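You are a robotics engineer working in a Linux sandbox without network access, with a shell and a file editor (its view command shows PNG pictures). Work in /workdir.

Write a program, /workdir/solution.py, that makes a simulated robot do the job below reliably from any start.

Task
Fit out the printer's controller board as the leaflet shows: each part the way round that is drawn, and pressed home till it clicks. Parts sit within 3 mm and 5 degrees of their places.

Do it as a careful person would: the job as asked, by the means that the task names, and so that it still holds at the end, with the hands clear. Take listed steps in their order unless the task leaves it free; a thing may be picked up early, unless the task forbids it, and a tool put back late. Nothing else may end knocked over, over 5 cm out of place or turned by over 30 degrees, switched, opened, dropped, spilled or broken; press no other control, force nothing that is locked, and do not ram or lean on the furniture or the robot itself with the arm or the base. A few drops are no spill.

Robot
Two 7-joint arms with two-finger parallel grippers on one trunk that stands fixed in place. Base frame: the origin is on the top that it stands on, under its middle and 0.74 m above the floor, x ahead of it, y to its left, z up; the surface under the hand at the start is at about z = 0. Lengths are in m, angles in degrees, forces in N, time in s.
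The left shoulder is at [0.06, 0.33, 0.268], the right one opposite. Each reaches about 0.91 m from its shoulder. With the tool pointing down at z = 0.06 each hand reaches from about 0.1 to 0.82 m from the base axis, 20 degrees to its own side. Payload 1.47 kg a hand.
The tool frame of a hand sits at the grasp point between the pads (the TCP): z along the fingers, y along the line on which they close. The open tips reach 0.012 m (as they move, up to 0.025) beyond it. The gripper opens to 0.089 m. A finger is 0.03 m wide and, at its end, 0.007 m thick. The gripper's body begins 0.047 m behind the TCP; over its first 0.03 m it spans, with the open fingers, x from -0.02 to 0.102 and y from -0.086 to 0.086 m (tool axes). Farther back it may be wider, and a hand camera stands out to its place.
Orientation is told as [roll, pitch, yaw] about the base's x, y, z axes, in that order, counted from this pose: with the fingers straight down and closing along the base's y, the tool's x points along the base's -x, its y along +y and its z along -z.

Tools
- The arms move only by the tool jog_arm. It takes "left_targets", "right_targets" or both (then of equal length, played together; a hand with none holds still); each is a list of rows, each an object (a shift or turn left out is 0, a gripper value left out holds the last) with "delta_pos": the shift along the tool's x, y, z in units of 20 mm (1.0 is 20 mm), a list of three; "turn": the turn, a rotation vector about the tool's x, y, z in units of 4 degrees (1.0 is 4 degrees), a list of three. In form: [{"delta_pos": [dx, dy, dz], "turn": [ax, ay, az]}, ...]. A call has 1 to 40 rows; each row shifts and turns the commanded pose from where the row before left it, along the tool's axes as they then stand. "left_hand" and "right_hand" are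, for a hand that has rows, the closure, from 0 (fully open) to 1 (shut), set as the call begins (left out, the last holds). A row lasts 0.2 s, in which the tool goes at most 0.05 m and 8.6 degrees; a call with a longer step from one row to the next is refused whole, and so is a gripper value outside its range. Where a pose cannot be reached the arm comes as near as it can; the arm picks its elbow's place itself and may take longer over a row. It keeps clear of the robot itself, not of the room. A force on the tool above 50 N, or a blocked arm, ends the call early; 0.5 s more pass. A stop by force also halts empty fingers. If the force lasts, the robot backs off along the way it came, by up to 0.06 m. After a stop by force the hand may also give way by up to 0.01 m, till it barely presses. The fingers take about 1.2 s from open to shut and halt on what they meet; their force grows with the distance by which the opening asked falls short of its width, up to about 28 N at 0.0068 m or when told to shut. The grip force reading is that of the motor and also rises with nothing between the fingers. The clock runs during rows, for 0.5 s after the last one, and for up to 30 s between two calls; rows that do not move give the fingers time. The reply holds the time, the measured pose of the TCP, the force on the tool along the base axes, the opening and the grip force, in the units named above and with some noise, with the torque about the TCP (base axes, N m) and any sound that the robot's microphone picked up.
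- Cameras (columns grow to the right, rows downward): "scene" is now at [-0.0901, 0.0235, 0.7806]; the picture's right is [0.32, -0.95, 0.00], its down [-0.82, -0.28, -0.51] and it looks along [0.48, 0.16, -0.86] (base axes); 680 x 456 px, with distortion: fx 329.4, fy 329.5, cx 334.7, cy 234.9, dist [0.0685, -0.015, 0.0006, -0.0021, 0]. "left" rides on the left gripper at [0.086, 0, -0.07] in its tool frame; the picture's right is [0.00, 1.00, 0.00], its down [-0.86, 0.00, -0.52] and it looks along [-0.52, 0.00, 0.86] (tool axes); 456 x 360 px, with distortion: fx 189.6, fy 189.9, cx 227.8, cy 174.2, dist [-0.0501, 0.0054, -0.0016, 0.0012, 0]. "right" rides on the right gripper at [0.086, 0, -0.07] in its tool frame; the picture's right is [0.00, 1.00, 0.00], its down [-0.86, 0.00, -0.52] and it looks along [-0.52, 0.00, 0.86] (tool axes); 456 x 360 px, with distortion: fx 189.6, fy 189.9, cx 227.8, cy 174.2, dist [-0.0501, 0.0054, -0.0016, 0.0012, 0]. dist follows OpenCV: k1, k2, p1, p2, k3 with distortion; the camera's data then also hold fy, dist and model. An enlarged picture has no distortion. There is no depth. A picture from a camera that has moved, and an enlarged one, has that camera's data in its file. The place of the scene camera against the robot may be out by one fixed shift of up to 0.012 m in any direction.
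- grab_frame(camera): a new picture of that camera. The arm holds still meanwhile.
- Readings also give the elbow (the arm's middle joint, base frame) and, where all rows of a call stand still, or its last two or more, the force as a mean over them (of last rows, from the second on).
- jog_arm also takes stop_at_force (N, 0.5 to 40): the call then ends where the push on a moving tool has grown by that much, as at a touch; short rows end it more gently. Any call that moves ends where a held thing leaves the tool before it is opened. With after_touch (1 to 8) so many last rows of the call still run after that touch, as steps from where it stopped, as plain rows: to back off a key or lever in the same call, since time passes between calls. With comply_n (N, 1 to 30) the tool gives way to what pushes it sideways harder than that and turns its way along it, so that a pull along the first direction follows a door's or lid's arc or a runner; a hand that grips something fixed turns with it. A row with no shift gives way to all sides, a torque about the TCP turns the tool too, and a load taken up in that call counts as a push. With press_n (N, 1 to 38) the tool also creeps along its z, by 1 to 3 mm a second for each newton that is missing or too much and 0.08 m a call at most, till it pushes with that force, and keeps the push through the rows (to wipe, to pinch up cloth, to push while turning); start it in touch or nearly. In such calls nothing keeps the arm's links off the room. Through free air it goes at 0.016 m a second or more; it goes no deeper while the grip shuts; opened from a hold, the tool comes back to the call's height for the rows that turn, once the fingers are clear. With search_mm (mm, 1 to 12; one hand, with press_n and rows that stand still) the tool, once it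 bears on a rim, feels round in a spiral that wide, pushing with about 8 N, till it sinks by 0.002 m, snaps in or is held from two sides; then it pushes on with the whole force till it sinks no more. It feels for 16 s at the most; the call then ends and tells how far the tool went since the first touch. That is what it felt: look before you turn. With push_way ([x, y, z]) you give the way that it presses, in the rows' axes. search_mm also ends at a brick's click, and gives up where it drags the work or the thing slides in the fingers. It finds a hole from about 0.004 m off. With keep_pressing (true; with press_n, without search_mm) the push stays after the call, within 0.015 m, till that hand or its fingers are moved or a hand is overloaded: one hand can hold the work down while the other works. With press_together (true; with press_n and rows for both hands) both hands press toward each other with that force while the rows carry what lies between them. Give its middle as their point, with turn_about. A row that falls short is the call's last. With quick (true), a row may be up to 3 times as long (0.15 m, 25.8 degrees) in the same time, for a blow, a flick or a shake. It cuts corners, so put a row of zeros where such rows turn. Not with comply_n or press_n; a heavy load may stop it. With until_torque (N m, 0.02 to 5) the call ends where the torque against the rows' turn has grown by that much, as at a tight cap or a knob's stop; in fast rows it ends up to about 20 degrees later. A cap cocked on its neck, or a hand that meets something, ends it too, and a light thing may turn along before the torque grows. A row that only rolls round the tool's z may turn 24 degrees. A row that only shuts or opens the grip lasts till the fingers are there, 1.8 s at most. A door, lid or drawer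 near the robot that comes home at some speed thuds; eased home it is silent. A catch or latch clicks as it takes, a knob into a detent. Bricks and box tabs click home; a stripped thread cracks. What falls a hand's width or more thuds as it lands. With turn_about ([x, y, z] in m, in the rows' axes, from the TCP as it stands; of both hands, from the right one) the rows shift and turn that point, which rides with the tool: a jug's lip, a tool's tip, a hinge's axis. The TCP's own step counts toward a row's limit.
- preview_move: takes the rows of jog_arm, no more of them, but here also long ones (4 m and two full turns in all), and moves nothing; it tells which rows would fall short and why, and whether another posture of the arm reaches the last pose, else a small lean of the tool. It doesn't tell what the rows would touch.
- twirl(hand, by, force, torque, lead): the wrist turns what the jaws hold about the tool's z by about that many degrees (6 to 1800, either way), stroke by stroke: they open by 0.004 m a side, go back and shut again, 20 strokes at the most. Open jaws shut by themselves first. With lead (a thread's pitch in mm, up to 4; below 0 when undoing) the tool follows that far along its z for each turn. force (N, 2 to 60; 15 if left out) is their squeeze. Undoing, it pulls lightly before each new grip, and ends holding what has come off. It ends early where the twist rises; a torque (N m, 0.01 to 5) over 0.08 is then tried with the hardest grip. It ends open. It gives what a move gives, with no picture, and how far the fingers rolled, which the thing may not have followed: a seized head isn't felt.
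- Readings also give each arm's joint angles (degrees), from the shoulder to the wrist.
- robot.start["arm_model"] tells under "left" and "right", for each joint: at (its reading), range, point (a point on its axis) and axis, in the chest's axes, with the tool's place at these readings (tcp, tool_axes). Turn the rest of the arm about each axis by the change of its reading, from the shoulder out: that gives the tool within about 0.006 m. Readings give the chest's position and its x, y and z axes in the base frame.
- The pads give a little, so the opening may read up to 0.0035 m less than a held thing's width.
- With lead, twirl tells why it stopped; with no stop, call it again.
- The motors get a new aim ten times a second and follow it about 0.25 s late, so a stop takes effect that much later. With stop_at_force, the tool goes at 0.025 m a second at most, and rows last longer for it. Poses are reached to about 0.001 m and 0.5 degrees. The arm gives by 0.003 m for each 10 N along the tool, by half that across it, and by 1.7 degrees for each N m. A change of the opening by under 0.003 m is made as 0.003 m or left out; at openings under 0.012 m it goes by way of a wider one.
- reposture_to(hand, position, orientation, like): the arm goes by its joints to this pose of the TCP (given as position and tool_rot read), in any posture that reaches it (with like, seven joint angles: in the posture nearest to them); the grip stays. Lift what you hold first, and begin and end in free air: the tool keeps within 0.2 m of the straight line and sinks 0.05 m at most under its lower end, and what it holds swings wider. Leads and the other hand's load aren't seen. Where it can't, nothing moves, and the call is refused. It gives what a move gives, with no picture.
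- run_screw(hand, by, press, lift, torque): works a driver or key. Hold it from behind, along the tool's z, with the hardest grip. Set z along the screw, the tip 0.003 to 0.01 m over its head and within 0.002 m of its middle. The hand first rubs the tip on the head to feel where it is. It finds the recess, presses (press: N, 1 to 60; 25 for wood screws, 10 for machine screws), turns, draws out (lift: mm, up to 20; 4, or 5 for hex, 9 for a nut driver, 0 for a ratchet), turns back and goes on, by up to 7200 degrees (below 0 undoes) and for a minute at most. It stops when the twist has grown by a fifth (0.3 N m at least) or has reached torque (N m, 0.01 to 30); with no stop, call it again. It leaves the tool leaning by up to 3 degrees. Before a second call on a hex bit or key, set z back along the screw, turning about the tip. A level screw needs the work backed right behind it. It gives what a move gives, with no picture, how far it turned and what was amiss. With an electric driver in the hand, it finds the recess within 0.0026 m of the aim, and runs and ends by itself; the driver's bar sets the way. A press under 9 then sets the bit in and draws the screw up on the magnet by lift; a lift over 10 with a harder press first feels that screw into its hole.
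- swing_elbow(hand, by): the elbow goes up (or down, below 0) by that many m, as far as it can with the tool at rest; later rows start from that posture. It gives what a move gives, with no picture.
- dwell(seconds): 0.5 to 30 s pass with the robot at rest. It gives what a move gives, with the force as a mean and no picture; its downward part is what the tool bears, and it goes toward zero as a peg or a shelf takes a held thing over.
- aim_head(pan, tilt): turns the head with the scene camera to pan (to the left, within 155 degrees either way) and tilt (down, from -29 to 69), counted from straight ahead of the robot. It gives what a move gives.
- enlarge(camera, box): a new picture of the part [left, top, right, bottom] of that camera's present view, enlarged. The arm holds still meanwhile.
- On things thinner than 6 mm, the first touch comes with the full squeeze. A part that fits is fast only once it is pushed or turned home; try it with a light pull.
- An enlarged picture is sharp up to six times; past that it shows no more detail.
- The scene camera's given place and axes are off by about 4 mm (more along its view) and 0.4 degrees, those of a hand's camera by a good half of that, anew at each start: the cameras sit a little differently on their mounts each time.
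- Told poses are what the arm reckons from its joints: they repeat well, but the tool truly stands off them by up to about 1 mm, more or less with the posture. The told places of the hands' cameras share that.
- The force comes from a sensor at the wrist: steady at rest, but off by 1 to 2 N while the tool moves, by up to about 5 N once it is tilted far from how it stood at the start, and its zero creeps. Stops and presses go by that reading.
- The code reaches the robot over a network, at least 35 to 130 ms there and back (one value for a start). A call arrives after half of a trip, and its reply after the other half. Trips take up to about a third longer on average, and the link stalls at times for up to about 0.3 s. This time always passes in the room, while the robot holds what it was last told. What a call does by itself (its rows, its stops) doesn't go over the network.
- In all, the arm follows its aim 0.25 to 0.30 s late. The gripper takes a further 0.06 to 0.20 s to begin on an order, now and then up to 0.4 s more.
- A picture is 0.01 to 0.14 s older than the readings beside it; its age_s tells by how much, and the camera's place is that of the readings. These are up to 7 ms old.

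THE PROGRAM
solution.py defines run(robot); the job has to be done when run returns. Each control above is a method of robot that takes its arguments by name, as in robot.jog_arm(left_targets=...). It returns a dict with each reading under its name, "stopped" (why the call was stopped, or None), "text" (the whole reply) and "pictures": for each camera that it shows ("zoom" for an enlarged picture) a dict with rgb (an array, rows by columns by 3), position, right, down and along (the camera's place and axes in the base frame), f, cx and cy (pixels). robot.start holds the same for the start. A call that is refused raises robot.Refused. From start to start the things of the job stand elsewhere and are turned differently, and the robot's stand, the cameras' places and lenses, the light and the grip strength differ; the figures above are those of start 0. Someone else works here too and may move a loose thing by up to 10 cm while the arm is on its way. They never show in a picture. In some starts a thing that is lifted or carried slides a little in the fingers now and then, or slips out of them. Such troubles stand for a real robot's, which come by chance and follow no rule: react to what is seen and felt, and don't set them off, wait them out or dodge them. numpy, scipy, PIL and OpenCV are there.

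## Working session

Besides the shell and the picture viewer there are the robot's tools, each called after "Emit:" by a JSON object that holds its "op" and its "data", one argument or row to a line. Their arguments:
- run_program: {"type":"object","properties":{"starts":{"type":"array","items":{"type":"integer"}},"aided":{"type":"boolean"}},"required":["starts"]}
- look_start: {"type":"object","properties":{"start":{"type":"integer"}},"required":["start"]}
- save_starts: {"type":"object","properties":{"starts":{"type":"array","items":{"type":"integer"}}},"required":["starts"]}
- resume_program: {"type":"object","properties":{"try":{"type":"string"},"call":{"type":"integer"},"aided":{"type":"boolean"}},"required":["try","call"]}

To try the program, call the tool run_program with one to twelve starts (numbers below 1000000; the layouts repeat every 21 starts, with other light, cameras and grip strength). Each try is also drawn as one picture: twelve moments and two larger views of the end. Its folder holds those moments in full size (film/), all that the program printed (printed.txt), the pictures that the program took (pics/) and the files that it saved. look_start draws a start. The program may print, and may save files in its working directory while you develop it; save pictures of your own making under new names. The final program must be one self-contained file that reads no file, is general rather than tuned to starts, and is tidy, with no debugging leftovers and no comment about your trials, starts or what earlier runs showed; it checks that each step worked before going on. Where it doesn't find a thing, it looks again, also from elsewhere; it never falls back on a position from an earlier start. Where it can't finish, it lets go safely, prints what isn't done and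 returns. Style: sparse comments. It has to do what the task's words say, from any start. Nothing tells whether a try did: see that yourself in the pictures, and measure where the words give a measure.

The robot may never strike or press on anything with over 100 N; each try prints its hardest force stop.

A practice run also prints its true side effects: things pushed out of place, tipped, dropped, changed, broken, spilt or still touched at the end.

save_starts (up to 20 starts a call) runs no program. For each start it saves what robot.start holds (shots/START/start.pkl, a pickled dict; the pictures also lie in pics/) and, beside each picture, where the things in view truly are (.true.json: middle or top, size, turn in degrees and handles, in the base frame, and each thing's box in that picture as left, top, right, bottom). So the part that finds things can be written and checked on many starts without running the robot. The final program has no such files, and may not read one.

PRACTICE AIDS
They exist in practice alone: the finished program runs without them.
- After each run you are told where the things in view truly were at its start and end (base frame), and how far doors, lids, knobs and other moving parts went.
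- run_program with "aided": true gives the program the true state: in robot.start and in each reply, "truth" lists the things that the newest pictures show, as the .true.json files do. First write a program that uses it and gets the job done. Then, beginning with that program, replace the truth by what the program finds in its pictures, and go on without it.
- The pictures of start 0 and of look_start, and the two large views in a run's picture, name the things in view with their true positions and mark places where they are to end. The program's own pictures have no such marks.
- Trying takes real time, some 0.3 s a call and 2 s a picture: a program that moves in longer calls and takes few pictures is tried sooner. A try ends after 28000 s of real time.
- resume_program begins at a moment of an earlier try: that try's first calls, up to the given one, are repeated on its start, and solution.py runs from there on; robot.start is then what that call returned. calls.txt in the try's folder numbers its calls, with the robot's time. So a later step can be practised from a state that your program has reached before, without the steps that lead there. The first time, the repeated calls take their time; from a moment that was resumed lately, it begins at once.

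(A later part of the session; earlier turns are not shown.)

```bash
cd /workdir; cat src/f_space.py src/h_find.py
```

```text
# ---------------------------------------------------------------- clearance

# Balls (x, y, z, radius) that cover each link of the left arm, in the link's axes; the right arm is its mirror image.
LINKS = {1: [(0, 0, 0, 58), (0, -60, 0, 62), (0, -50, 65, 60), (0, -15, 135, 58)],
         2: [(0, 0, 195, 52), (25, 0, 250, 54), (52, 0, 293, 52)],
         3: [(0, 45, 0, 50), (0, 88, 0, 50), (-35, 90, 50, 50), (-70, 72, 100, 52), (-77, 20, 122, 54)],
         4: [(0, 0, -160, 46), (0, 25, -105, 50), (0, 52, -50, 44), (0, 50, 0, 46)],
         5: [(0, 0, 0, 46), (-40, 0, 0, 48), (-76, 0, 0, 48), (-76, 0, 50, 46)]}
BODY = [(0, 0, -150, 48), *[(2, y, z, 36) for y in (-22, 22) for z in (-118, -90)],
        *[(4, y, -66, 28) for y in (-28, 0, 28)], *[(-44, -5, z, 22) for z in (-90, -112)],
        (94, 0, -81, 27), (66, 0, -102, 15), (45, 0, -122, 15)]
COLUMN = [(0, 0, z, r) for z, r in ((-255, 66), (-215, 60), (-170, 58), (-120, 58), (-65, 60))]
FOOT = [(*spot, z, 21) for spot in 33 * rot(2, np.arange(0, 360, 30))[:, :2, 0] for z in (14, 36)]
MAST = [(x, 0, 88, 40) for x in (44, 10, -25, -60, -95)] + [(10 - z / 6, 0, z, 45) for z in range(150, 800, 55)]
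PARK, PARK_ASIDE = np.array([[turn, -12, 0, 40, 0, 150, 0.0] for turn in (20, -70)])


def hand_balls(width):
    """Balls that cover the hand: the small ones are its fingers."""
    tip, half = tip_reach(width) / MM, width / MM / 2
    side = [(x, half + 3.4, tip - z, 3.6) for x in np.linspace(-12.4, 12.4, 6) for z in (3.5, 8.5)]
    side += [(x, half + 3.4, tip - z, 3.8) for x in (-12.4, 12.4) for z in (14, 20, 26, 32)]
    side += [(x, half + y, tip - 1.2, 1.2) for x in (-14.3, 14.3) for y in (1.2, 5.6)]
    side += [(x, half + 7.5, tip - z, 7) for x in (-4, 4) for z in (15.5, 24, 32)]
    side += [(x, y, z, 12) for x in (-6, 6) for y, z in ((half + 11, tip - 44), (half + 27, tip - 53), (half + 41, tip - 64))]
    side = np.array(side)
    return np.vstack([BODY, side, side * (1, -1, 1, 1)]) * MM


def place(T, balls):
    at = apply(T, balls[:, :3])
    return np.concatenate([at, np.broadcast_to(balls[:, 3:], at.shape[:-1] + (1,))], -1)


def arm_balls(hand, q):
    F, mirror = frames(hand, q), np.array([1, -SIGN[hand][0], 1, 1]) * MM
    return np.concatenate([place(F[i], balls * mirror) for i, balls in LINKS.items()], -2)


def column_balls(hand):
    return place(pose(p=SHOULDER[hand]), np.array(COLUMN) * MM)


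def load_balls(shape):
    half = (shape.hi - shape.lo) / 2
    if shape.radius < 0.05:
        return np.array([[*shape.middle, shape.radius]])
    spots = grid(spaced(-half[0], half[0], 0.02), spaced(-half[1], half[1], 0.02), [0]) + shape.middle
    return np.c_[spots, np.full(len(spots), 0.016)]


def boxes_of(thing):
    """The boxes (pose, low corner, high corner) that an arm must stay out of."""
    shape, T = thing.shape, thing.T
    if thing.kind is LEAFLET:
        return [(T, (-0.22, 0, -0.3), (0.22, 0.305, 0.006)), (T @ inv(LEAFLET.usual[0]), (-0.26, 0.16, 0), (0.26, 0.6, 0.32))]
    if thing.kind.large:
        boxes = shape.bounds[np.ptp(shape.bounds, axis=1).min(1) > MM]
        # The finger tips may come down to the board's face.
        boxes[np.abs(boxes[:, 1, 2] - DECK) < 0.003, :, 2] = DECK - 0.003, DECK - 0.0015
        return [(T, lo, hi) for lo, hi in boxes]
    return [(T, shape.lo, shape.hi)]


def apart(a, b):
    """The least gap between two sets of balls."""
    d = norm(a[..., :, None, :3] - b[..., None, :, :3]) - a[..., :, None, 3] - b[..., None, :, 3]
    return d.min((-1, -2))


class Space:
    """What one arm has to keep clear of: the table, the things, the robot, and all beyond the known work area."""

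    def __init__(self, hand, things, balls, area, barred=()):
        self.hand, self.column, self.barred = hand, column_balls(hand), barred
        self.balls = np.vstack([np.array(FOOT + MAST) * MM, balls])
        boxes = [b for thing in things for b in boxes_of(thing)] or [(np.eye(4), -Z, -Z)]
        self.boxes = inv(np.array([T @ pose(p=np.add(lo, hi) / 2) for T, lo, hi in boxes]))
        self.half = np.array([np.subtract(hi, lo) / 2 for _, lo, hi in boxes])
        self.sides = rot(2, np.arange(0, 360, 15.0))[:, :, 0]
        self.hull = (np.array(area) @ self.sides.T).max(0)

    def inside(self, p):
        return (self.hull - p @ self.sides.T).min(-1)

    def room(self, balls, table=True):
        """How much room the balls have, up to about 0.1 m; without table, the small ones may touch that."""
        p, r = balls[..., :3], balls[..., 3]
        spots = p.reshape(-1, 3)
        mid, reach = (spots.min(0) + spots.max(0)) / 2, norm(np.ptp(spots, axis=0)) / 2 + r.max() + 0.1
        d = np.minimum(self.inside(p) + 0.24, np.where(table | (r > 0.01), p[..., 2], 1.0))
        near = norm(np.maximum(np.abs(self.boxes[:, :3, :3] @ mid + self.boxes[:, :3, 3]) - self.half, 0)) < reach
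        if near.any():
            local = (p @ self.boxes[near, :3, :3].reshape(-1, 3).T).reshape(*r.shape, -1, 3) + self.boxes[near, :3, 3]
            d = np.minimum(d, norm(np.maximum(np.abs(local) - self.half[near], 0)).min(-1))
        near = self.balls[norm(self.balls[:, :3] - mid) - self.balls[:, 3] < reach]
        return np.minimum((d - r).min(-1), apart(balls, near) if len(near) else 1.0)

    def hand_room(self, T, width, table=True):
        balls = hand_balls(width)
        balls[:, 3] += np.where(balls[:, 3] > 0.01, 4 * MM, 0)
        balls = place(T, balls)
        return np.minimum(self.room(balls, table), apart(balls, self.column) - 5 * MM)

    def arm_room(self, q, extra):
        """The room of the links, and of the hand (extra: its balls) against its own arm."""
        links, hand = arm_balls(self.hand, q), place(forward(self.hand, q), extra)
        own = np.minimum(apart(links[..., 12:, :], self.column), apart(links[..., 14:, :], links[..., :4, :]))
        return np.min([self.room(links) - 0.015, own - 0.01, apart(hand, links[..., :13, :]) - 0.01], 0)

    def stance(self, path, near, width):
        """The easiest clear postures along tool poses, leaning to those near a given one; None if there are none."""
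        qs = postures(self.hand, path[0], margin=9)
        for q in self.barred:
            qs = qs[np.abs(qs - q).max(1) > 30]
        if not len(qs):
            return None
        qs = qs[np.argsort(strain(self.hand, qs) + norm(qs - near) / 250)]
        body = hand_balls(width)[:len(BODY)]
        for some in np.array_split(qs, len(qs) // 24 + 1):
            for q in some[self.arm_room(some, body) > 0.004][::4]:
                along = self.along(q, path, width)
                if along is not None:
                    return along
        return None

    def along(self, q, path, width):
        """The postures along tool poses from a given one, if they are clear; else None."""
        qs = follow(self.hand, q, path)
        return qs if qs is not None and self.arm_room(qs, hand_balls(width)[:len(BODY)]).min() > 0 else None

    def route(self, start, goal, balls, rng, shunned=(), margin=0.03, low=False):
        """Postures to pass, in straight joint moves, on a clear way from one to the other; None if none is found.

        It keeps away from the middles of the shunned moves. A low way keeps the tool near the table and over the work area.
        """
        tools = forward(self.hand, np.array([start, goal]))[:, :3, 3]
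        ceiling, border = tools[:, 2].max() + 0.15, min(self.inside(tools).min(), 0) - 0.07

        def room(q):
            T = forward(self.hand, q)
            hand, tool = place(T, balls), T[..., :3, 3]
            high = (hand[..., 2] - hand[..., 3]).min(-1) - 0.05
            if low:
                high = np.min([high, ceiling - tool[..., 2], self.inside(tool) - border], 0)
            for a, b in shunned:
                high = np.where(norm(q - (a + b) / 2) < 0.35 * norm(b - a), -1, high)
            return np.min([self.arm_room(q, balls) + 0.02, self.room(hand), apart(hand, self.column), high], 0)

        def free(a, b):
            f = np.linspace(0, 1, int(np.abs(b - a).max() / 3) + 2)[:, None]
            qs = a + f * (b - a)
            need = np.minimum(margin, np.min([ends[i] + np.abs(qs - q).max(1) / 3000 for i, q in enumerate((start, goal))], 0))
            return all((room(qs[i::4]) > need[i::4]).all() for i in range(min(4, len(qs))))

        ends = np.minimum(room(np.array([start, goal])), margin) - 0.004
        if free(start, goal):
            return [goal]
        mix = rng.random((600 if low else 300, 2)) ** (1, 5 if low else 1.5)
        vias = start + mix[:, :1] * (goal - start)
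        vias[:, [1, 3, 5]] += mix[:, 1:] * (PARK - vias)[:, [1, 3, 5]]
        vias = np.clip(vias + rng.normal(0, 40, vias.shape) * rng.random((len(vias), 1)), LOW + 12, HIGH - 12)
        vias = vias[np.argsort(norm(vias - start) + norm(vias - goal))]
        vias = vias[room(vias) > margin + 0.01]
        for via in vias[:50]:
            if free(start, via) and free(via, goal):
                return [via, goal]
        trees = [[start]], [[goal]]
        for i in range((150 if low else 500) if len(vias) else 0):
            aim = vias[rng.integers(len(vias))] + rng.normal(0, 25, 7)
            path = min(trees[i % 2], key=lambda path: norm(path[-1] - aim))
            via = np.clip(path[-1] + unit(aim - path[-1]) * rng.uniform(8, 50), LOW + 10, HIGH - 10)
            if free(path[-1], via):
                trees[i % 2].append(path + [via])
                rest = min(trees[1 - i % 2], key=lambda path: norm(path[-1] - via))
                if free(via, rest[-1]):
                    stops, way = (path + [via] + rest[::-1])[::1 - 2 * (i % 2)], []
                    while len(stops) > 1:
                        stops = stops[next((j for j in range(len(stops) - 1, 1, -1) if free(stops[0], stops[j])), 1):]
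                        way.append(stops[0])
                    return way
        return None


def legs(hand, start, goal):
    """Stops along a straight move of the joints, between which the tool stays near a straight line."""
    for count in range(1, 9):
        stops = np.linspace(start, goal, count + 1)
        paths = forward(hand, np.linspace(stops[:-1], stops[1:], 9))[..., :3, 3]
        sag = (np.minimum(paths[0], paths[-1]) - paths)[..., 2].max()
        if norm(paths - np.linspace(paths[0], paths[-1], 9)).max() < 0.12 and sag < 0.03:
            break
    return stops[1:]


def strain(hand, q):
    """How awkward postures are: near the joints' stops, with a low or swung elbow, a wrist bent back, or nearly singular."""
    F = frames(hand, q)
    ease = np.linalg.svd(jacobian(hand, F) / np.repeat([0.3, 1], 3)[:, None], compute_uv=False)[..., -1]
    stops = (((2 * q - LOW - HIGH) / (HIGH - LOW)) ** 8).sum(-1)
    wrist = ramp(q[..., 5], 25, -5) + ramp(np.abs(q[..., 4]), 90, 140) + ramp(q[..., 3], 45, 30)
    return 2 * stops + 0.15 / (ease + 0.02) + 6 * (0.57 - F[3][..., 2, 3]) + (q[..., 2] / 100) ** 2 + 1.5 * wrist


# ---------------------------------------------------------------- finding things

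def missing(rig, kind):
    return kind.count - len(rig.all(kind))


def taken(rig, point, margin):
    """Whether a place on the table lies on or beside a known thing or the robot's feet."""
    if min(norm((point - foot)[:2]) for foot in (*SHOULDER.values(), np.zeros(3))) < 0.058 + margin:
        return True
    for thing in rig.things:
        for T, lo, hi in boxes_of(thing):
            local = apply(inv(T), point)
            if norm(local - np.clip(local, lo, hi)) < margin:
                return True
    return False


def losses(rig, thing):
    """How often such a thing has been expected at this place in vain."""
    return sum(other.kind is thing.kind and norm((other.middle - thing.middle)[:2]) < 0.015 for other in rig.phantoms)


def spot(rig, pic, at, radius, vague=False):
    """Takes note of the missing things that the picture shows within radius of a place."""
    for kind in (LEAFLET, BOARD, BRIDGE, HOLDER):
        if missing(rig, kind) and (vague or kind is not LEAFLET):
            mark, T, _ = sweep(pic, kind, at, radius)
            note('sweep', kind.name, mark, T[:3, 3] * 1000 if T is not None else '')  #D
            if mark > 0.6:
                thing = Thing(kind, T, vague=vague)
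                rig.things.append(thing)
                pic.blockers[thing] = kind.shape, T
                if kind is HOLDER and missing(rig, CARD):
                    rig.things.append(Thing(CARD, T @ CARD_SLOT, thing, vague=True))
    finds = []
    for kind in STEPS:
        if missing(rig, kind) and not kind.large:
            places = [p for p in hints(pic, kind, at, radius)[:150] if p[0] > -0.08 and not taken(rig, p + 0.008 * Z, 0.002)]
            finds += [(*locate(pic, kind, p, 0.012, kind.usual if vague else kind.rests), kind)
                      for p in places[:50 if kind is PILLAR else missing(rig, kind) + 7]]
    for mark, T, _, kind in sorted(finds, key=lambda find: -find[0]):
        thing = Thing(kind, T, vague=vague)
        if mark > 0.3: note('find', kind.name, mark, thing.middle * 1000, missing(rig, kind), taken(rig, thing.middle, 0.003), v=2)  #D
        mark -= 0.3 * losses(rig, thing)
        if mark > 0.5 and missing(rig, kind) and not taken(rig, thing.middle, 0.003) and (kind is not CARD or likeness(pic, kind, T) > 0.12):
            thing.mark = mark  #D
            rig.things.append(thing)
    for thing in rig.things:
        thing.settle()


def bare_places(rig, pic):
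    """Places amid the parts where the picture shows nothing but the table."""
    spots = grid(np.arange(0.1, 0.62, 0.015), np.arange(-0.4, 0.4, 0.015), [0])
    patch = disc_of_shifts(0.025, 0.005)
    spots = spots[pic.shows(spots) & pic.framed(spots, 60)]
    u, v = np.moveaxis(pic.project(spots[:, None] + patch), -1, 0).astype(int)
    tones = np.log(pic.rgb[v.clip(0, pic.size[1] - 1), u.clip(0, pic.size[0] - 1)] + 5.0)
    tone, even = np.median(tones, 1), np.ptp(tones, axis=1).max(1) < 0.3
    amid = np.min([norm(spots - thing.middle) for thing in rig.things if thing.kind is not LEAFLET], 0)
    table = np.median(tone[even & (amid < 0.1)], 0)
    return spots[even & (amid < 0.2) & (np.ptp(tone - table, axis=1) < 0.12) & (np.abs(tone - table).max(1) < 0.45)]


def work_places(rig):
    """Places on the table where a part might lie."""
    spots = grid(np.arange(0, 0.95, 0.04), np.arange(-0.9, 0.9, 0.04), [0])
    near = np.min([norm(spots - p * (1, 1, 0)) for p in rig.area], 0) < 0.18
    return np.array([p for p in spots[near] if not taken(rig, p + 0.005 * Z, 0.015)])


def survey(rig, pan=10, tilt=56):
    """Looks the table over with the head's camera."""
    for arm in rig.arms:
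        arm.park()
    rig.call('aim_head', pan=pan, tilt=tilt)
    pic = rig.overview('scene')
    keep('overview', pic)  #D
    spot(rig, pic, np.array([0.4, 0.05, 0]), 0.65, vague=True)
    if rig.all(BOARD):
        rig.extent = rig.area
        rig.bare, places = bare_places(rig, pic), work_places(rig)
        rig.unseen = places[~np.all([pic.shows(places + 0.015 * way, 10) for way in (X, Y, -X, -Y)], 0)]
    return pic


def vantage(rig, point, distance, yaws=np.arange(0, 360, 30)):
    """Brings a hand to where its camera faces the point from that distance; returns the arm, or None if neither can."""
    options = []
    for arm in rig.arms:
        space, outward = arm.space(), unit(np.cross(point - SHOULDER[arm.hand], Z))
        for lean, yaw in itertools.product((0, 25), yaws):
            R = Rotation.from_rotvec(lean * outward, degrees=True).as_matrix() @ rot(2, yaw) @ DOWN
            T = pose(R, point - R @ apply(arm.mount, distance * Z))
            steep = -(T @ arm.mount)[2, 2]
            qs = space.stance([T], arm.q, OPEN) if steep > 0.6 and space.hand_room(T, OPEN) > 0.03 else None
            if qs is not None:
                options.append((effort(arm, qs[0]) - 3 * steep + rig.jitter(), arm, qs[0]))
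    if not options:
        return None
    _, arm, q = min(options, key=lambda option: option[0])
    arm.travel(q)
    arm.grip(OPEN)
    return arm


def unblocked(rig, pic, kind):
    """The picture as a view of a fallen thing; a large one lies on top of the others."""
    return pic.of(*rig.things) if kind.large else pic


def suspects(rig, pic, kind, at):
    """Where a fallen thing may lie near a place, on the table or on a large thing; the likeliest first."""
    half, view = 0.15 if kind.large else 0.05, unblocked(rig, pic, kind)
    tiles = list(disc_of_shifts(0.3 - half, 2 * half) + at)
    for thing in rig.things:
        sides = [spaced(lo, hi, 1.4 * half) for lo, hi in zip(thing.shape.lo[:2], thing.shape.hi)]
        tiles += list(apply(thing.T, grid(*sides, LEDGES.get(thing.kind, ()))))
    finds = []
    for tile in (tile for tile in tiles if view.framed(tile, -half / view.pixel(tile))):
        for T in comb(view, kind, tile, half, 2):
            mark, T, seen = refine(view, kind.bulk.rough, T, doubt((3, 3, 0.5), (10, 10, 10)))
            finds.append((likeness(view, kind, T) + 0.1 * mark * seen, Thing(kind, T, level=tile[2])))
    seen, chosen = [thing.middle for thing in rig.all(kind)], []
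    for _, thing in sorted(finds, key=lambda find: -find[0]):
        if len(chosen) < 10 and all(norm(np.cross(thing.middle - p, unit(p - view.eye))) > 0.011 for p in seen):
            seen.append(thing.middle)
            thing.T = tumble(view, kind.bulk, [thing.T])[0]
            far = norm((thing.middle - rig.last_seen[kind])[:2]) / 0.4
            chosen.append((likeness(view, kind, thing.T) * 0.6 ** losses(rig, thing) / (1 + far ** 2), thing))
    note('suspects', kind.name, *[(round(float(m), 2), (t.middle * 1000).astype(int).tolist()) for m, t in sorted(chosen, key=lambda find: -find[0])[:4]])  #D
    return [thing for mark, thing in sorted(chosen, key=lambda find: -find[0]) if mark > 0.03]


def fallen(kind, T):
    """A thing that was measured at T, put flat on the table or the board if it nearly is."""
    thing = Thing(kind, max(T @ flat(0, 0, np.arange(360)), key=lambda T: T[2, 0]) if kind is PILLAR else T, level=None)
    ground = DECK * (thing.middle[2] > DECK and not kind.large)
    rest = thing.flattened(ground)
    if angle(rest, thing.T) < 7 and thing.middle[2] < apply(rest, kind.shape.middle)[2] + 0.004:
        return Thing(kind, rest, level=ground)
    return Thing(kind, shifted(T, max(ground - apply(T, kind.shape.edges[:, :3])[:, 2].min(), 0) * Z * (ground == 0)), level=None)


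def buried(rig, thing):
    """The share of a thing's surface that would lie inside other things."""
    pts = apply(thing.T, thing.shape.rough.faces[:, :3])
    inside = np.zeros(len(pts), bool)
    for other in rig.things:
        local = apply(inv(other.T), pts)[:, None]
        inside |= ((local > other.shape.bounds[:, 0] + MM) & (local < other.shape.bounds[:, 1] - MM)).all(2).any(1)
    return inside.mean()


def examine(rig, suspect):
    """Looks at a suspect from two sides; if it is a missing thing, takes note of how it lies."""
    kind, pics, yaws = suspect.kind, [], np.arange(0, 360, 30)
    for _ in range(2):
        arm = vantage(rig, suspect.middle, 0.19 + kind.shape.radius, yaws)
        if arm:
            pics.append(unblocked(rig, arm.look(suspect.middle, kind.shape.radius + 0.035), kind))
            yaws = heading(arm.T) + np.array([60, 90, 120, -60, -90, -120])
            keep('examine ' + kind.name, pics[-1], T0=suspect.T, level=suspect.level, truth=_D['truth'])  #D
    mark, T = gauge([pics[0], pics[-1]], kind, suspect.middle * (1, 1, 0) + suspect.level * Z) if pics else (0, suspect.T)
    thing = fallen(kind, T)
    note('examine', kind.name, mark, thing.middle * 1000, 'up', thing.T[2, :3], 'level', thing.level, 'buried', buried(rig, thing), [(t['name'], t['centre'], t['tilt']) for t in _D['truth'] if norm(np.array(t['centre']) - thing.middle) < 0.02])  #D
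    show('examine %.2f' % mark, [(pic, kind.shape, T) for pic in pics])  #D
    if mark > (0.2 if rig.troubles < Absence.weight else 0.1) and buried(rig, thing) < 0.25:
        rig.things.append(thing)
    else:
        rig.phantoms.append(suspect)


def search(rig, kind):
    """Looks for a missing thing with the hands' cameras: first where the view was blocked or it was lost, then all over."""
    count, lost = missing(rig, kind), kind in rig.last_seen
    for _ in range(14):
        if not len(rig.unseen):
            survey(rig, *rig.rng.uniform((-10, 48), (30, 64)))
            rig.unseen = work_places(rig)
        if missing(rig, kind) < count:
            return
        crowd = (norm(rig.unseen[:, None] - rig.unseen) < 0.15).sum(1)
        at = rig.unseen[np.argmax(crowd / (0.05 + norm(rig.unseen - rig.last_seen[kind])) if lost else crowd)]
        rig.unseen = rig.unseen[norm(rig.unseen - at) > 0.07]
        note('search', kind.name, at * 1000, len(rig.unseen))  #D
        arm = vantage(rig, at, 0.33)
        if not arm:
            continue
        pic = rig.overview(arm.hand)
        keep('search', pic, at=at, truth=_D['truth'])  #D
        rig.unseen = rig.unseen[~pic.shows(rig.unseen, 20) | (norm(rig.unseen - at) > 0.25)]
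        if lost and pic.framed(rig.board.middle, 40):
            follow_up(rig, pic, rig.board, 0.02)
        for suspect in suspects(rig, pic, kind, at)[:3] if lost else ():
            if missing(rig, kind) == count:
                examine(rig, suspect)
        spot(rig, pic, at, 0.3)
    if missing(rig, kind) == count:
        raise Absence(f'no {kind.name} is to be seen')
```

```bash
cd /workdir; cat lg.py; python lg.py runs/032_start1/log.txt 955 1030 2 | uniq | cut -c1-260
```

```text
import sys,re
run=sys.argv[1]; a=int(sys.argv[2]) if len(sys.argv)>2 else 0; b=int(sys.argv[3]) if len(sys.argv)>3 else 10**9; v=int(sys.argv[4]) if len(sys.argv)>4 else 0
import glob
out=[];last=None
for l in open(glob.glob(f'runs/{run}*/log.txt')[0] if '/' not in run else run):
    m=re.match(r'\s*(\. )?(\d+)s c(\d+) (.*)',l)
    if not m: out.append(l.rstrip()); continue
    sub,t,c,txt=m.groups(); c=int(c)
    if not a<=c<=b: continue
    w=txt.split()[0]
    if w in('rep','find','sweep','mount') and v<3: continue
    if v<2 and w=='!' and ('changed by as much' in txt): continue
    if v<2 and w=='!' and 'heard' in txt: txt='HEARD '+txt.split("'heard': ")[1]
    if v<1 and sub and w in('fit','held','again','aim','meet','push','!','touch'): continue
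    txt=txt.replace('np.float64','').replace('-0.0 ','0 ').replace(' 0.0 ',' 0 ')
    out.append(f'c{c} {txt[:150]}')
print('\n'.join(out))
c956 held pillar stayed 1.16 1.00 slid 1.17 [0.1 0.1 -0.2 -0.2 -0.3 -0.0]
c956 fit pillar 0.85 [0.1 -0.1 0.1 -0.4 -0.2 0.0]
c957 again board [0.94] 0.41 [-0.4 0.3 0.2 -0.1 -0.1 0.3]
c957 fit board 0.65 [-0.1 0 0.3 0 0 0.1]
c959 held pillar stayed 1.28 1.00 slid 1.28 [0.0 -0.1 0.1 0.1 0.2 0.0]
c959 fit pillar 0.88 [0 0.1 0 0.2 0.1 -0.0]
c959 fit board 0.63 [0.1 0 0.1 0 0 -0.1]
c961 ! jog_arm stopped in row 25 (left hand): the force on the tool changed by as much as was asked; the commanded pose now l {}
c961 rim pillar left -0.91
c962 fit pillar 0.85 [0.1 0.2 0 -0.7 0.3 0.0]
c962 fit board 0.72 [0.0 0.3 0 0 0 -0.0]
c963 aim [0 0.6 -0.2 0 -0.1 -0.1]
c964 ! jog_arm stopped in row 7 (left hand): the force on the tool changed by as much as was asked; the commanded pose now li {}
c964 lower True 46.10 [0.3 0.2 0.4]
c965 push 9 [2.9 -1.6 1.2] -6.20 0
c966 lower False 3.70 [3.1 -2.4 1.6]
c966 lowered pillar -44.40 of 46.30 [0.5 -0.4 0 0.1 0 -0.1] [3.1 -2.4 1.6] 0
c968 held pillar stayed 1.09 1.00 slid 1.14 [-0.6 0.1 0.5 -0.2 0.4 -0.0]
c968 fit pillar 0.88 [0.0 -0.2 0.1 0.1 -0.2 0.0]
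c968 in pillar -43.43 [0.7 0.3 2.9 -0.2 -0.1 0.0]
c971 FITTED pillar [('pillar', [0.57, -0.009, 0.06], -39.0, 0)] [571.6 -7.6 60.2] 66.22
c971 == fan bridge 0 real 5126
c971 way fan bridge [882.8 -125.4 8.9] right open 49.49 37.49 tilt 45.00
c975 again fan bridge [1.12, 1.1] 1.00 [-1.1 -2.6 0.9 0 0 0.1]
c977 fit fan bridge 0.92 [0.1 0.1 0.5 0 -0.4 -0.0]
c979 shut right fan bridge 40.00 for 37.49 F [28.1] [-0.4 0.5 1.8] [0.7 -0.3 -0.8 0 0 0.1]
c979 TROUBLE the fingers did not close on the fan bridge
c981 way fan bridge [885.7 -125.9 8.9] right open 49.49 37.49 tilt 45.00
c983 again fan bridge [1.13] 1.00 [-1.0 0.2 0.5 0 0 -0.1]
c985 fit fan bridge 0.91 [0.0 0.1 0.4 0 -0.2 0.0]
c987 shut right fan bridge 40.00 for 37.49 F [27.7] [0.0 0.2 2.2] [0.8 -1.0 -1.0 -0.1 0.2 -0.0]
c987 TROUBLE the fingers did not close on the fan bridge
c989 TROUBLE the fan bridge has to be looked at anew
c990 search fan bridge [885.7 -126.9 0.0] 36
c998 suspects fan bridge (0.2, [885, -126, 2]) (0.01, [1207, -232, -5]) (0.0, [801, -343, -82]) (0.0, [756, -344, -16])
c1004 examine fan bridge 0.40 [882.6 -125.0 8.9] up [0.0 0 1.0] level 0.00 buried 0.00 []
c1004 way fan bridge [882.6 -125.0 8.9] right open 49.49 37.49 tilt 45.00
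c1007 again fan bridge [1.12] 1.00 [0.7 0.4 0.5 0 0 0.0]
c1009 fit fan bridge 0.93 [0.1 0 0.4 -0.1 -0.4 -0.0]
c1011 shut right fan bridge 40.00 for 37.49 F [27.9] [1.3 0.3 0.5] [0.3 -0.2 -0.9 0.1 0.2 -0.1]
c1011 TROUBLE the fingers did not close on the fan bridge
c1013 way fan bridge [883.3 -125.6 8.9] right open 49.49 37.49 tilt 45.00
c1015 again fan bridge [1.12] 1.00 [-2.2 -1.5 0.3 0 0 1.0]
c1017 fit fan bridge 0.86 [-0.1 -0.2 0.4 -0.2 -0.2 -0.1]
c1019 shut right fan bridge 40.00 for 37.49 F [26.8] [0.4 0.5 1.6] [0.7 -0.6 -1.0 0 0.1 0.1]
c1019 TROUBLE the fingers did not close on the fan bridge
c1021 TROUBLE the fan bridge has to be looked at anew
c1022 search fan bridge [881.2 -123.9 0.0] 36
```

```bash
cd /workdir; python lg.py runs/032_start1/log.txt 1080 1300 0 | uniq | cut -c1-200; echo; python lg.py runs/032_start2/log.txt 715 1000 0 | uniq | cut -c1-200 | grep -v "search\|suspects\|examine"
```

```text
c1085 suspects fan bridge (0.16, [877, -134, 3]) (0.0, [1246, -235, -24]) (0.0, [599, -279, 26]) (0.0, [787, -390, -80])
c1091 examine fan bridge 0.41 [879.5 -133.8 8.9] up [0.0 0 1.0] level 0.00 buried 0.00 []
c1091 way fan bridge [879.5 -133.8 8.9] right open 49.49 37.49 tilt 30.00
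c1098 shut right fan bridge 40.00 for 37.49 F [26.2] [1.4 0.8 2.8] [1.4 0 -1.1 0.1 0.2 0.0]
c1098 TROUBLE the fingers did not close on the fan bridge
c1100 way fan bridge [879.8 -133.9 8.9] right open 51.70 39.70 tilt 30.00
c1106 shut right fan bridge 40.00 for 39.70 F [27.5] [0.9 -1.0 3.6] [1.1 1.0 -1.6 0.1 0.2 -0.0]
c1108 lay fan bridge [295.0 155.0 0.0] up [0.0 0 1.0] tool -0.86
c1115 way fan bridge [295.0 155.0 8.9] left open 58.00 46.00 tilt 0.00
c1124 shut left fan bridge 45.50 for 46.00 F [27.5] [-0.1 1.2 0.0] [-0.2 0 -0.1 0 0.1 -0.3]
c1143 rim fan bridge left 0.27
c1146 lower True 3.60 [-0.3 1.0 1.5]
c1148 lowered fan bridge -9.00 of 10.30 [0.4 0.5 0 0.0 -0.2 -0.0] [-0.7 -0.5 11.6] 0
c1151 in fan bridge -8.85 [-0.4 0.5 1.5 -0.1 -0.1 -0.0]
c1156 proud fan bridge 2.27 True [-0.2 0 -2.3 -0.1 -0.1 0.1]
c1159 pressed fan bridge 0.97 1
c1162 FITTED fan bridge [] [561.3 80.2 86.6] -83.74
c1163 END real 6312

c715 lower False 2.20 [2.3 -1.6 2.7]
c715 lowered pillar -46.00 of 46.30 [-1.1 -0.2 0 0.1 -0.3 -0.0] [2.3 -1.6 2.7] 0
c717 in pillar -45.91 [-0.6 1.6 0.4 0.6 0.2 0.0]
c720 FITTED pillar [('pillar', [0.524, 0.175, 0.06], 71.0, 0)] [526.1 175.7 59.0] 63.16
c720 == fan bridge 0 real 3240
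c720 way fan bridge [853.7 43.4 8.9] left open 49.49 37.49 tilt 30.00
c726 shut left fan bridge 40.10 for 37.49 F [27.5] [-0.3 -1.2 1.4] [0.6 -0.6 -1.4 0 0.2 0.1]
c726 TROUBLE the fingers did not close on the fan bridge
c728 way fan bridge [853.7 43.5 8.9] left open 49.49 37.49 tilt 30.00
c734 shut left fan bridge 40.10 for 37.49 F [26.4] [-1.4 0 2.8] [1.2 0.7 -1.4 0.2 0 -0.1]
c734 TROUBLE the fingers did not close on the fan bridge
c736 TROUBLE the fan bridge has to be looked at anew
c766 way fan bridge [849.4 39.9 8.9] left open 49.49 37.49 tilt 30.00
c774 shut left fan bridge 40.10 for 37.49 F [27.6] [-1.8 -0.6 3.0] [1.2 -0.3 -1.2 -0.2 0.3 0.2]
c774 TROUBLE the fingers did not close on the fan bridge
c777 way fan bridge [849.4 40.5 8.9] left open 49.49 37.49 tilt 30.00
c783 shut left fan bridge 40.10 for 37.49 F [26.7] [-1.1 0.1 2.6] [1.5 0.3 -1.0 0.1 0.2 -0.1]
c783 TROUBLE the fingers did not close on the fan bridge
c786 TROUBLE the fan bridge has to be looked at anew
c820 way fan bridge [846.1 41.4 8.9] left open 49.49 37.49 tilt 30.00
c829 shut left fan bridge 40.10 for 37.49 F [28.1] [-0.9 -0.5 3.5] [-1.4 0.1 -1.5 -0.1 -0.2 -0.1]
c829 TROUBLE the fingers did not close on the fan bridge
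c832 way fan bridge [844.3 41.2 8.9] left open 49.49 37.49 tilt 30.00
c839 shut left fan bridge 40.10 for 37.49 F [27.0] [-1.8 -0.3 2.2] [1.4 -0.2 -1.2 0 -0.1 0.0]
c839 TROUBLE the fingers did not close on the fan bridge
c842 TROUBLE the fan bridge has to be looked at anew
c880 way fan bridge [846.9 37.9 8.9] left open 49.49 37.49 tilt 30.00
c887 resync [-1.7 -0.2 -0.5 -0.2 0 0.1]
c889 shut left fan bridge 40.10 for 37.49 F [27.6] [-2.2 0.5 4.2] [-1.2 -1.0 -2.4 0.1 -0.2 0.2]
c889 TROUBLE the fingers did not close on the fan bridge
c891 way fan bridge [845.3 36.9 8.9] left open 49.49 37.49 tilt 30.00
c898 shut left fan bridge 40.10 for 37.49 F [27.0] [-2.2 -1.0 2.8] [1.5 0 -1.1 -0.1 0.1 0.1]
c898 TROUBLE the fingers did not close on the fan bridge
c900 TROUBLE the fan bridge has to be looked at anew
c930 way fan bridge [845.7 41.7 8.9] left open 51.70 39.70 tilt 30.00
c937 shut left fan bridge 40.10 for 39.70 F [27.9] [-2.0 0.8 3.3] [-1.7 -0.3 -2.0 0 0 0.2]
c939 lay fan bridge [325.0 140.0 0.0] up [0.0 0 1.0] tool -0.86
c946 way fan bridge [325.0 140.0 8.9] right open 58.00 46.00 tilt 0.00
c955 shut right fan bridge 45.60 for 46.00 F [27.1] [-0.8 -1.0 0.4] [-0.8 -0.6 -0.5 0.1 -0.1 -0.1]
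c966 rim fan bridge right 0.29
c969 lower False 3.70 [-1.2 -1.0 4.9]
c969 lowered fan bridge -8.70 of 10.30 [-0.1 0.5 0 -0.4 0 -0.0] [-1.2 -1.0 4.9] 0
c972 in fan bridge -8.51 [0 0.5 1.8 0.5 -0.1 0.1]
c977 proud fan bridge 2.25 True [0.4 -0.3 -2.2 0.1 -0.1 -0.1]
c979 pressed fan bridge 0.65 1
c982 FITTED fan bridge [] [528.3 88.7 86.5] -86.76
c984 END real 4424
```

```bash
cd /workdir; python lg.py runs/032_start8/log.txt 545 800 3 | uniq | cut -c1-210 | head -120
```

```text
c545 aim [0.0 -0.2 -0.2 0.1 0.3 0.1]
c546 ! jog_arm stopped in row 8 (left hand): the force on the tool changed by as much as was asked; the commanded pose now li {}
c546 lower True 6.80 [0.3 -0.9 0.0]
c547 push 9 [1.3 -2.1 7.2] -0.10 0
c548 push 12 [1.5 -0.1 10.6] -0.80 0
c548 lowered fuse -2.21 of 6.40 [0.5 -0.4 0 0.2 0.1 0.1] [1.5 -0.1 10.6] 0
c549 push 15 [0.9 0.5 12.1] -1.20 0
c551 held fuse stayed 1.04 1.00 slid 1.05 [-0.1 0 0.0 0 0 0.0]
c551 fit fuse 0.84 [-0.2 -0.1 0 -0.3 0.3 -0.7]
c551 in fuse -3.43 [-0.2 0.8 3.0 0.1 -0.4 -0.9]
c556 ! jog_arm stopped in row 10 (left hand): the force on the tool changed by as much as was asked; the commanded pose now l {}
c556 proud fuse 3.20 True [0.1 -0.4 -3.2 -0.2 0.1 -0.2]
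c557 push 15 [1.8 -1.6 10.4] -0.50 0
c558 ! jog_arm None {'heard': 'snap'}
c558 push 23 [3.3 -2.2 14.8] -3.70 1
c558 pressed fuse -0.50 1
c561 FITTED fuse [('blue fuse', [0.298, 0.213, 0.053], -131.0, 0)] [298.2 212.6 53.7] -131.56
c561 == fuse 1 real 2691
c561 way fuse [197.1 279.5 2.2] left open 30.50 18.50 tilt 0.00
c562 rep l [56.0 -33.1 -13.5 158.8 60.0 14.5 -26.1] off 0.18 [364.6 40.7 253.0]
c563 rep l [85.9 -27.1 -26.8 156.7 120.3 -29.4 -37.0] off 0.97 [328.5 134.1 162.6]
c564 rep l [92.8 -51.7 -46.8 164.0 140.2 -63.3 -34.7] off 2.11 [202.6 291.4 130.7]
c565 again fuse [1.54, 1.54] 1.00 [0.0 0.5 -0.1 0.1 0 0.0]
c566 ! jog_arm stopped in row 5 (left hand): the arm was blocked (arm near the robot's body); the commanded pose is now the m {}
c566 TROUBLE stopped in row 5 (left hand): the arm was blocked (arm near the robot's body); the commanded pose is now the measured one
c567 way fuse [196.7 279.8 2.2] right open 30.50 18.50 tilt 0.00
c568 rep l [72.0 -38.9 -29.8 126.8 104.2 -1.8 -38.8] off 5.32 [499.0 101.9 535.8]
c569 rep l [54.5 -28.0 -15.2 91.5 64.8 60.0 -38.8] off 0.61 [293.2 2.8 801.4]
c570 rep l [20.0 -12.0 0 40.0 0 150.0 -38.8] off 1.40 [217.3 272.8 660.3]
c571 rep r [47.8 13.1 3.5 59.7 -4.0 106.3 64.5] off 1.36 [390.0 48.0 471.4]
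c572 rep r [70.4 38.4 9.4 79.3 -6.5 62.8 15.2] off 0.92 [202.2 291.7 130.7]
c573 again fuse [1.39, 1.39] 1.00 [0.1 -0.4 0.2 -0.3 0 -0.0]
c574 ! jog_arm None {'right hand out of reach, approached as far as the arm can': "row 4 (row 4: the arm would meet the robot's body; short by 0.007 m and 
c574 resync [-0.1 -0.7 -7.0 0.1 0 0.2]
c576 fit fuse 0.99 [-0.3 0.2 -0.2 -0.1 0 0.7]
c577 ! jog_arm None {'right hand out of reach, approached as far as the arm can': "row 3 (row 3: the arm would meet the robot's body; short by 0.004 m and 
c579 resync [-0.5 0.8 -9.0 -0.2 -0.1 -0.0]
c580 ! jog_arm None {'right hand out of reach, approached as far as the arm can': "row 1 (row 1: the arm would meet the robot's body; short by 0.009 m and 
c580 resync [-0.3 0.9 -9.1 -0.2 -0.1 -0.0]
c581 ! jog_arm None {'right hand out of reach, approached as far as the arm can': "row 1 (row 1: the arm would meet the robot's body; short by 0.009 m and 
c581 resync [-0.4 0.8 -9.1 -0.2 -0.1 -0.0]
c581 TROUBLE a pose is out of reach
c582 TROUBLE the fuse has to be looked at anew
c583 search fuse [196.6 279.6 0.0] 36
c583 refused l [21.4 -12.1 -0.9 40.1 -0.2 149.9 -38.6] [-70.0 -12.0 0 40.0 0 150.0 -38.6]
c584 rep l [-11.7 -1.3 -18.1 54.3 -34.9 168.0 -25.7] off 7.51 [157.4 471.4 611.5]
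c584 refused l [-4.3 -1.1 -25.6 53.9 -34.7 168.2 -25.6] [-44.9 -23.5 -5.6 46.1 11.7 168.0 -12.6]
c585 rep l [-31.9 -12.9 -17.6 74.4 -31.0 152.5 -43.2] off 1.20 [82.1 529.3 563.9]
c585 refused l [-30.7 -13.1 -18.5 74.6 -31.0 152.7 -42.6] [-70.0 -12.0 0 40.0 0 150.0 -38.6]
c585 refused l [-30.7 -13.1 -18.5 74.6 -31.0 152.7 -42.6] [-50.3 -12.6 -9.2 57.3 -15.5 151.3 -40.6]
c585 trace [-19.6 0.5 9.2 -17.3 15.5 -1.3 2.0]
c586 refused l [-33.5 -13.7 -19.7 57.1 -17.3 152.3 -35.2] [-70.0 -12.0 0 40.0 0 150.0 -38.6]
c586 refused l [-33.5 -13.7 -19.7 57.1 -17.3 152.3 -35.2] [-51.8 -12.8 -9.8 48.5 -8.7 151.2 -36.9]
c586 trace [-18.2 0.8 9.8 -8.6 8.7 -1.2 -1.7]
c587 refused l [-34.1 -13.8 -19.5 48.2 -11.5 152.0 -31.0] [-70.0 -12.0 0 40.0 0 150.0 -38.6]
c587 refused l [-34.1 -13.8 -19.5 48.2 -11.5 152.0 -31.0] [-52.0 -12.9 -9.8 44.1 -5.8 151.0 -34.8]
c587 trace [-17.9 0.9 9.8 -4.1 5.8 -1.0 -3.8]
c588 refused l [-34.1 -13.9 -18.4 44.0 -9.6 151.6 -28.6] [-70.0 -12.0 0 40.0 0 150.0 -38.6]
c588 refused l [-34.1 -13.9 -18.4 44.0 -9.6 151.6 -28.6] [-52.0 -12.9 -9.2 42.0 -4.8 150.8 -33.6]
c588 trace [-17.9 1.0 9.2 -2.0 4.8 -0.8 -5.0]
c589 refused l [-33.9 -13.7 -17.7 41.6 -9.1 151.6 -27.5] [-70.0 -12.0 0 40.0 0 150.0 -38.6]
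c589 refused l [-33.9 -13.7 -17.7 41.6 -9.1 151.6 -27.5] [-52.0 -12.8 -8.8 40.8 -4.5 150.8 -33.0]
c589 trace [-18.1 0.8 8.8 -0.8 4.5 -0.8 -5.6]
c590 refused l [-33.8 -13.7 -17.1 40.5 -9.0 151.4 -26.9] [-70.0 -12.0 0 40.0 0 150.0 -38.6]
c590 refused l [-33.8 -13.7 -17.1 40.5 -9.0 151.4 -26.9] [-51.9 -12.8 -8.6 40.2 -4.5 150.7 -32.8]
c590 trace [-18.1 0.8 8.6 -0.2 4.5 -0.7 -5.9]
c591 refused l [-33.7 -13.3 -16.6 39.5 -9.4 151.7 -26.8] [-70.0 -12.0 0 40.0 0 150.0 -38.6]
c591 refused l [-33.7 -13.3 -16.6 39.5 -9.4 151.7 -26.8] [-51.9 -12.7 -8.3 39.8 -4.7 150.8 -32.7]
c591 trace [-18.1 0.7 8.3 0.2 4.7 -0.8 -5.9]
c592 refused l [-33.7 -13.5 -15.8 39.5 -10.0 151.5 -26.5] [-70.0 -12.0 0 40.0 0 150.0 -38.6]
c592 refused l [-33.7 -13.5 -15.8 39.5 -10.0 151.5 -26.5] [-51.9 -12.8 -7.9 39.8 -5.0 150.8 -32.5]
c592 trace [-18.1 0.8 7.9 0.2 5.0 -0.8 -6.1]
c593 refused l [-33.7 -12.9 -16.1 38.4 -9.9 152.0 -26.8] [-70.0 -12.0 0 40.0 0 150.0 -38.6]
c593 refused l [-33.7 -12.9 -16.1 38.4 -9.9 152.0 -26.8] [-51.9 -12.4 -8.1 39.2 -5.0 151.0 -32.7]
c593 trace [-18.1 0.5 8.1 0.8 5.0 -1.0 -5.9]
c594 refused l [-33.7 -13.0 -16.1 38.6 -10.0 152.0 -26.7] [-70.0 -12.0 0 40.0 0 150.0 -38.6]
c594 refused l [-33.7 -13.0 -16.1 38.6 -10.0 152.0 -26.7] [-51.9 -12.5 -8.1 39.3 -5.0 151.0 -32.6]
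c594 trace [-18.1 0.5 8.1 0.7 5.0 -1.0 -6.0]
c595 refused l [-33.6 -13.1 -16.0 38.7 -10.0 151.9 -26.7] [-70.0 -12.0 0 40.0 0 150.0 -38.6]
c595 refused l [-33.6 -13.1 -16.0 38.7 -10.0 151.9 -26.7] [-51.8 -12.6 -8.0 39.4 -5.0 150.9 -32.6]
c595 trace [-18.2 0.5 8.0 0.6 5.0 -1.0 -6.0]
c596 refused l [-33.6 -13.1 -16.0 38.8 -10.0 151.9 -26.6] [-70.0 -12.0 0 40.0 0 150.0 -38.6]
c596 refused l [-33.6 -13.1 -16.0 38.8 -10.0 151.9 -26.6] [-51.8 -12.6 -8.0 39.4 -5.0 150.9 -32.6]
c596 trace [-18.2 0.5 8.0 0.6 5.0 -1.0 -6.0]
c597 TROUBLE there is no clear way for the arm
c598 ! jog_arm None {'right hand out of reach, approached as far as the arm can': 'row 1 (row 1: the arm would meet the other arm; short by 0.019 m and 0 d
c598 search fuse [116.6 279.6 0.0] 30
c599 rep l [20.0 -12.0 0 40.0 0 150.0 -26.6] off 1.50 [217.3 272.8 660.3]
c600 rep r [21.2 50.4 59.2 63.3 -60.6 112.1 31.6] off 0.59 [496.2 48.4 228.4]
c601 rep r [39.1 1.4 36.1 131.3 8.4 23.1 68.0] off 3.72 [192.0 188.2 193.1]
c608 suspects fuse (0.31, [197, 278, 2]) (0.01, [91, 123, 0]) (0.01, [44, 268, 5]) (0.01, [231, 156, 8])
c609 rep r [78.0 19.6 -1.8 126.9 6.7 8.6 100.0] off 0.63 [202.5 226.1 91.9]
c611 examine fuse 0.36 [196.8 279.3 2.2] up [1.0 0 0.1] level 0.00 buried 0.00 [('blue fuse', [0.196, 0.279, 0.002], 86)]
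c611 way fuse [196.8 279.3 2.2] left open 30.50 18.50 tilt 0.00
c612 rep r [49.0 3.8 -0.9 83.3 3.6 79.6 99.6] off 3.00 [410.2 82.1 429.3]
c613 rep r [20.0 -12.0 0 40.0 0 150.0 99.6] off 4.40 [217.3 -272.8 660.3]
c613 refused l [18.4 -12.3 1.0 40.4 0.1 149.8 -27.2] [40.7 -23.3 -13.8 81.2 48.4 80.3 27.5]
c614 rep l [30.7 -12.2 -7.5 46.9 27.7 154.3 19.4] off 1.31 [161.2 208.6 648.9]
c614 refused l [29.4 -12.2 -6.7 46.8 27.9 154.4 19.1] [48.9 -23.3 -19.5 85.6 66.8 83.3 58.6]
c615 rep l [22.2 -13.1 12.2 51.2 55.9 150.2 35.2] off 1.45 [53.9 122.1 669.9]
c616 rep l [39.4 -22.4 -5.2 68.8 99.8 93.1 70.8] off 0.17 [54.1 61.5 933.1]
c617 rep l [56.6 -31.8 -22.5 86.4 143.7 36.0 106.3] off 25.36 [366.1 220.2 987.3]
c618 rep l [70.9 -38.6 -33.0 124.6 144.4 -11.4 121.6] off 0.50 [487.3 124.9 470.9]
c619 rep l [85.3 -45.4 -43.5 162.8 145.1 -58.7 136.9] off 4.95 [202.3 291.3 130.7]
c620 again fuse [1.64, 1.63] 1.00 [-0.7 0.7 1.5 0.1 0 0.0]
c621 ! jog_arm None {'left hand out of reach, approached as far as the arm can': "row 4 (row 4: the arm would meet the robot's body; short by 0.012 m and 0
c621 resync [-0.3 -0.3 -11.4 -0.1 0 0.0]
c622 ! jog_arm None {'left hand out of reach, approached as far as the arm can': "row 1 (row 1: the arm would meet the robot's body; short by 0.011 m and 0
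c622 resync [-0.2 -0.3 -11.5 0 0.0 0.0]
c623 ! jog_arm None {'left hand out of reach, approached as far as the arm can': "row 1 (row 1: the arm would meet the robot's body; short by 0.012 m and 0
c623 resync [-0.2 -0.3 -11.5 0 0.0 0.0]
c623 TROUBLE a pose is out of reach
c624 way fuse [195.5 278.2 2.2] right open 30.50 18.50 tilt 0.00
c625 rep l [59.9 -31.9 -27.1 121.5 99.1 12.6 127.8] off 2.23 [526.0 108.0 582.7]
c626 rep l [40.0 -21.9 -13.5 80.8 49.5 81.3 123.9] off 1.27 [326.9 38.7 742.2]
c627 rep l [20.0 -12.0 0 40.0 0 150.0 120.0] off 5.40 [217.3 272.8 660.3]
c628 rep r [47.5 12.8 3.5 60.4 -3.7 106.0 58.1] off 1.08 [390.6 46.3 470.3]
c628 refused r [46.7 13.4 4.6 59.6 -4.0 106.5 58.5] [70.6 38.0 9.1 79.9 -6.3 62.6 15.2]
c629 rep r [54.5 51.7 23.9 51.6 3.0 80.0 45.4] off 1.28 [258.5 321.3 192.5]
c629 refused r [55.3 51.9 22.6 50.8 3.7 80.5 45.2] [70.6 38.0 9.1 79.9 -6.3 62.6 15.2]
```

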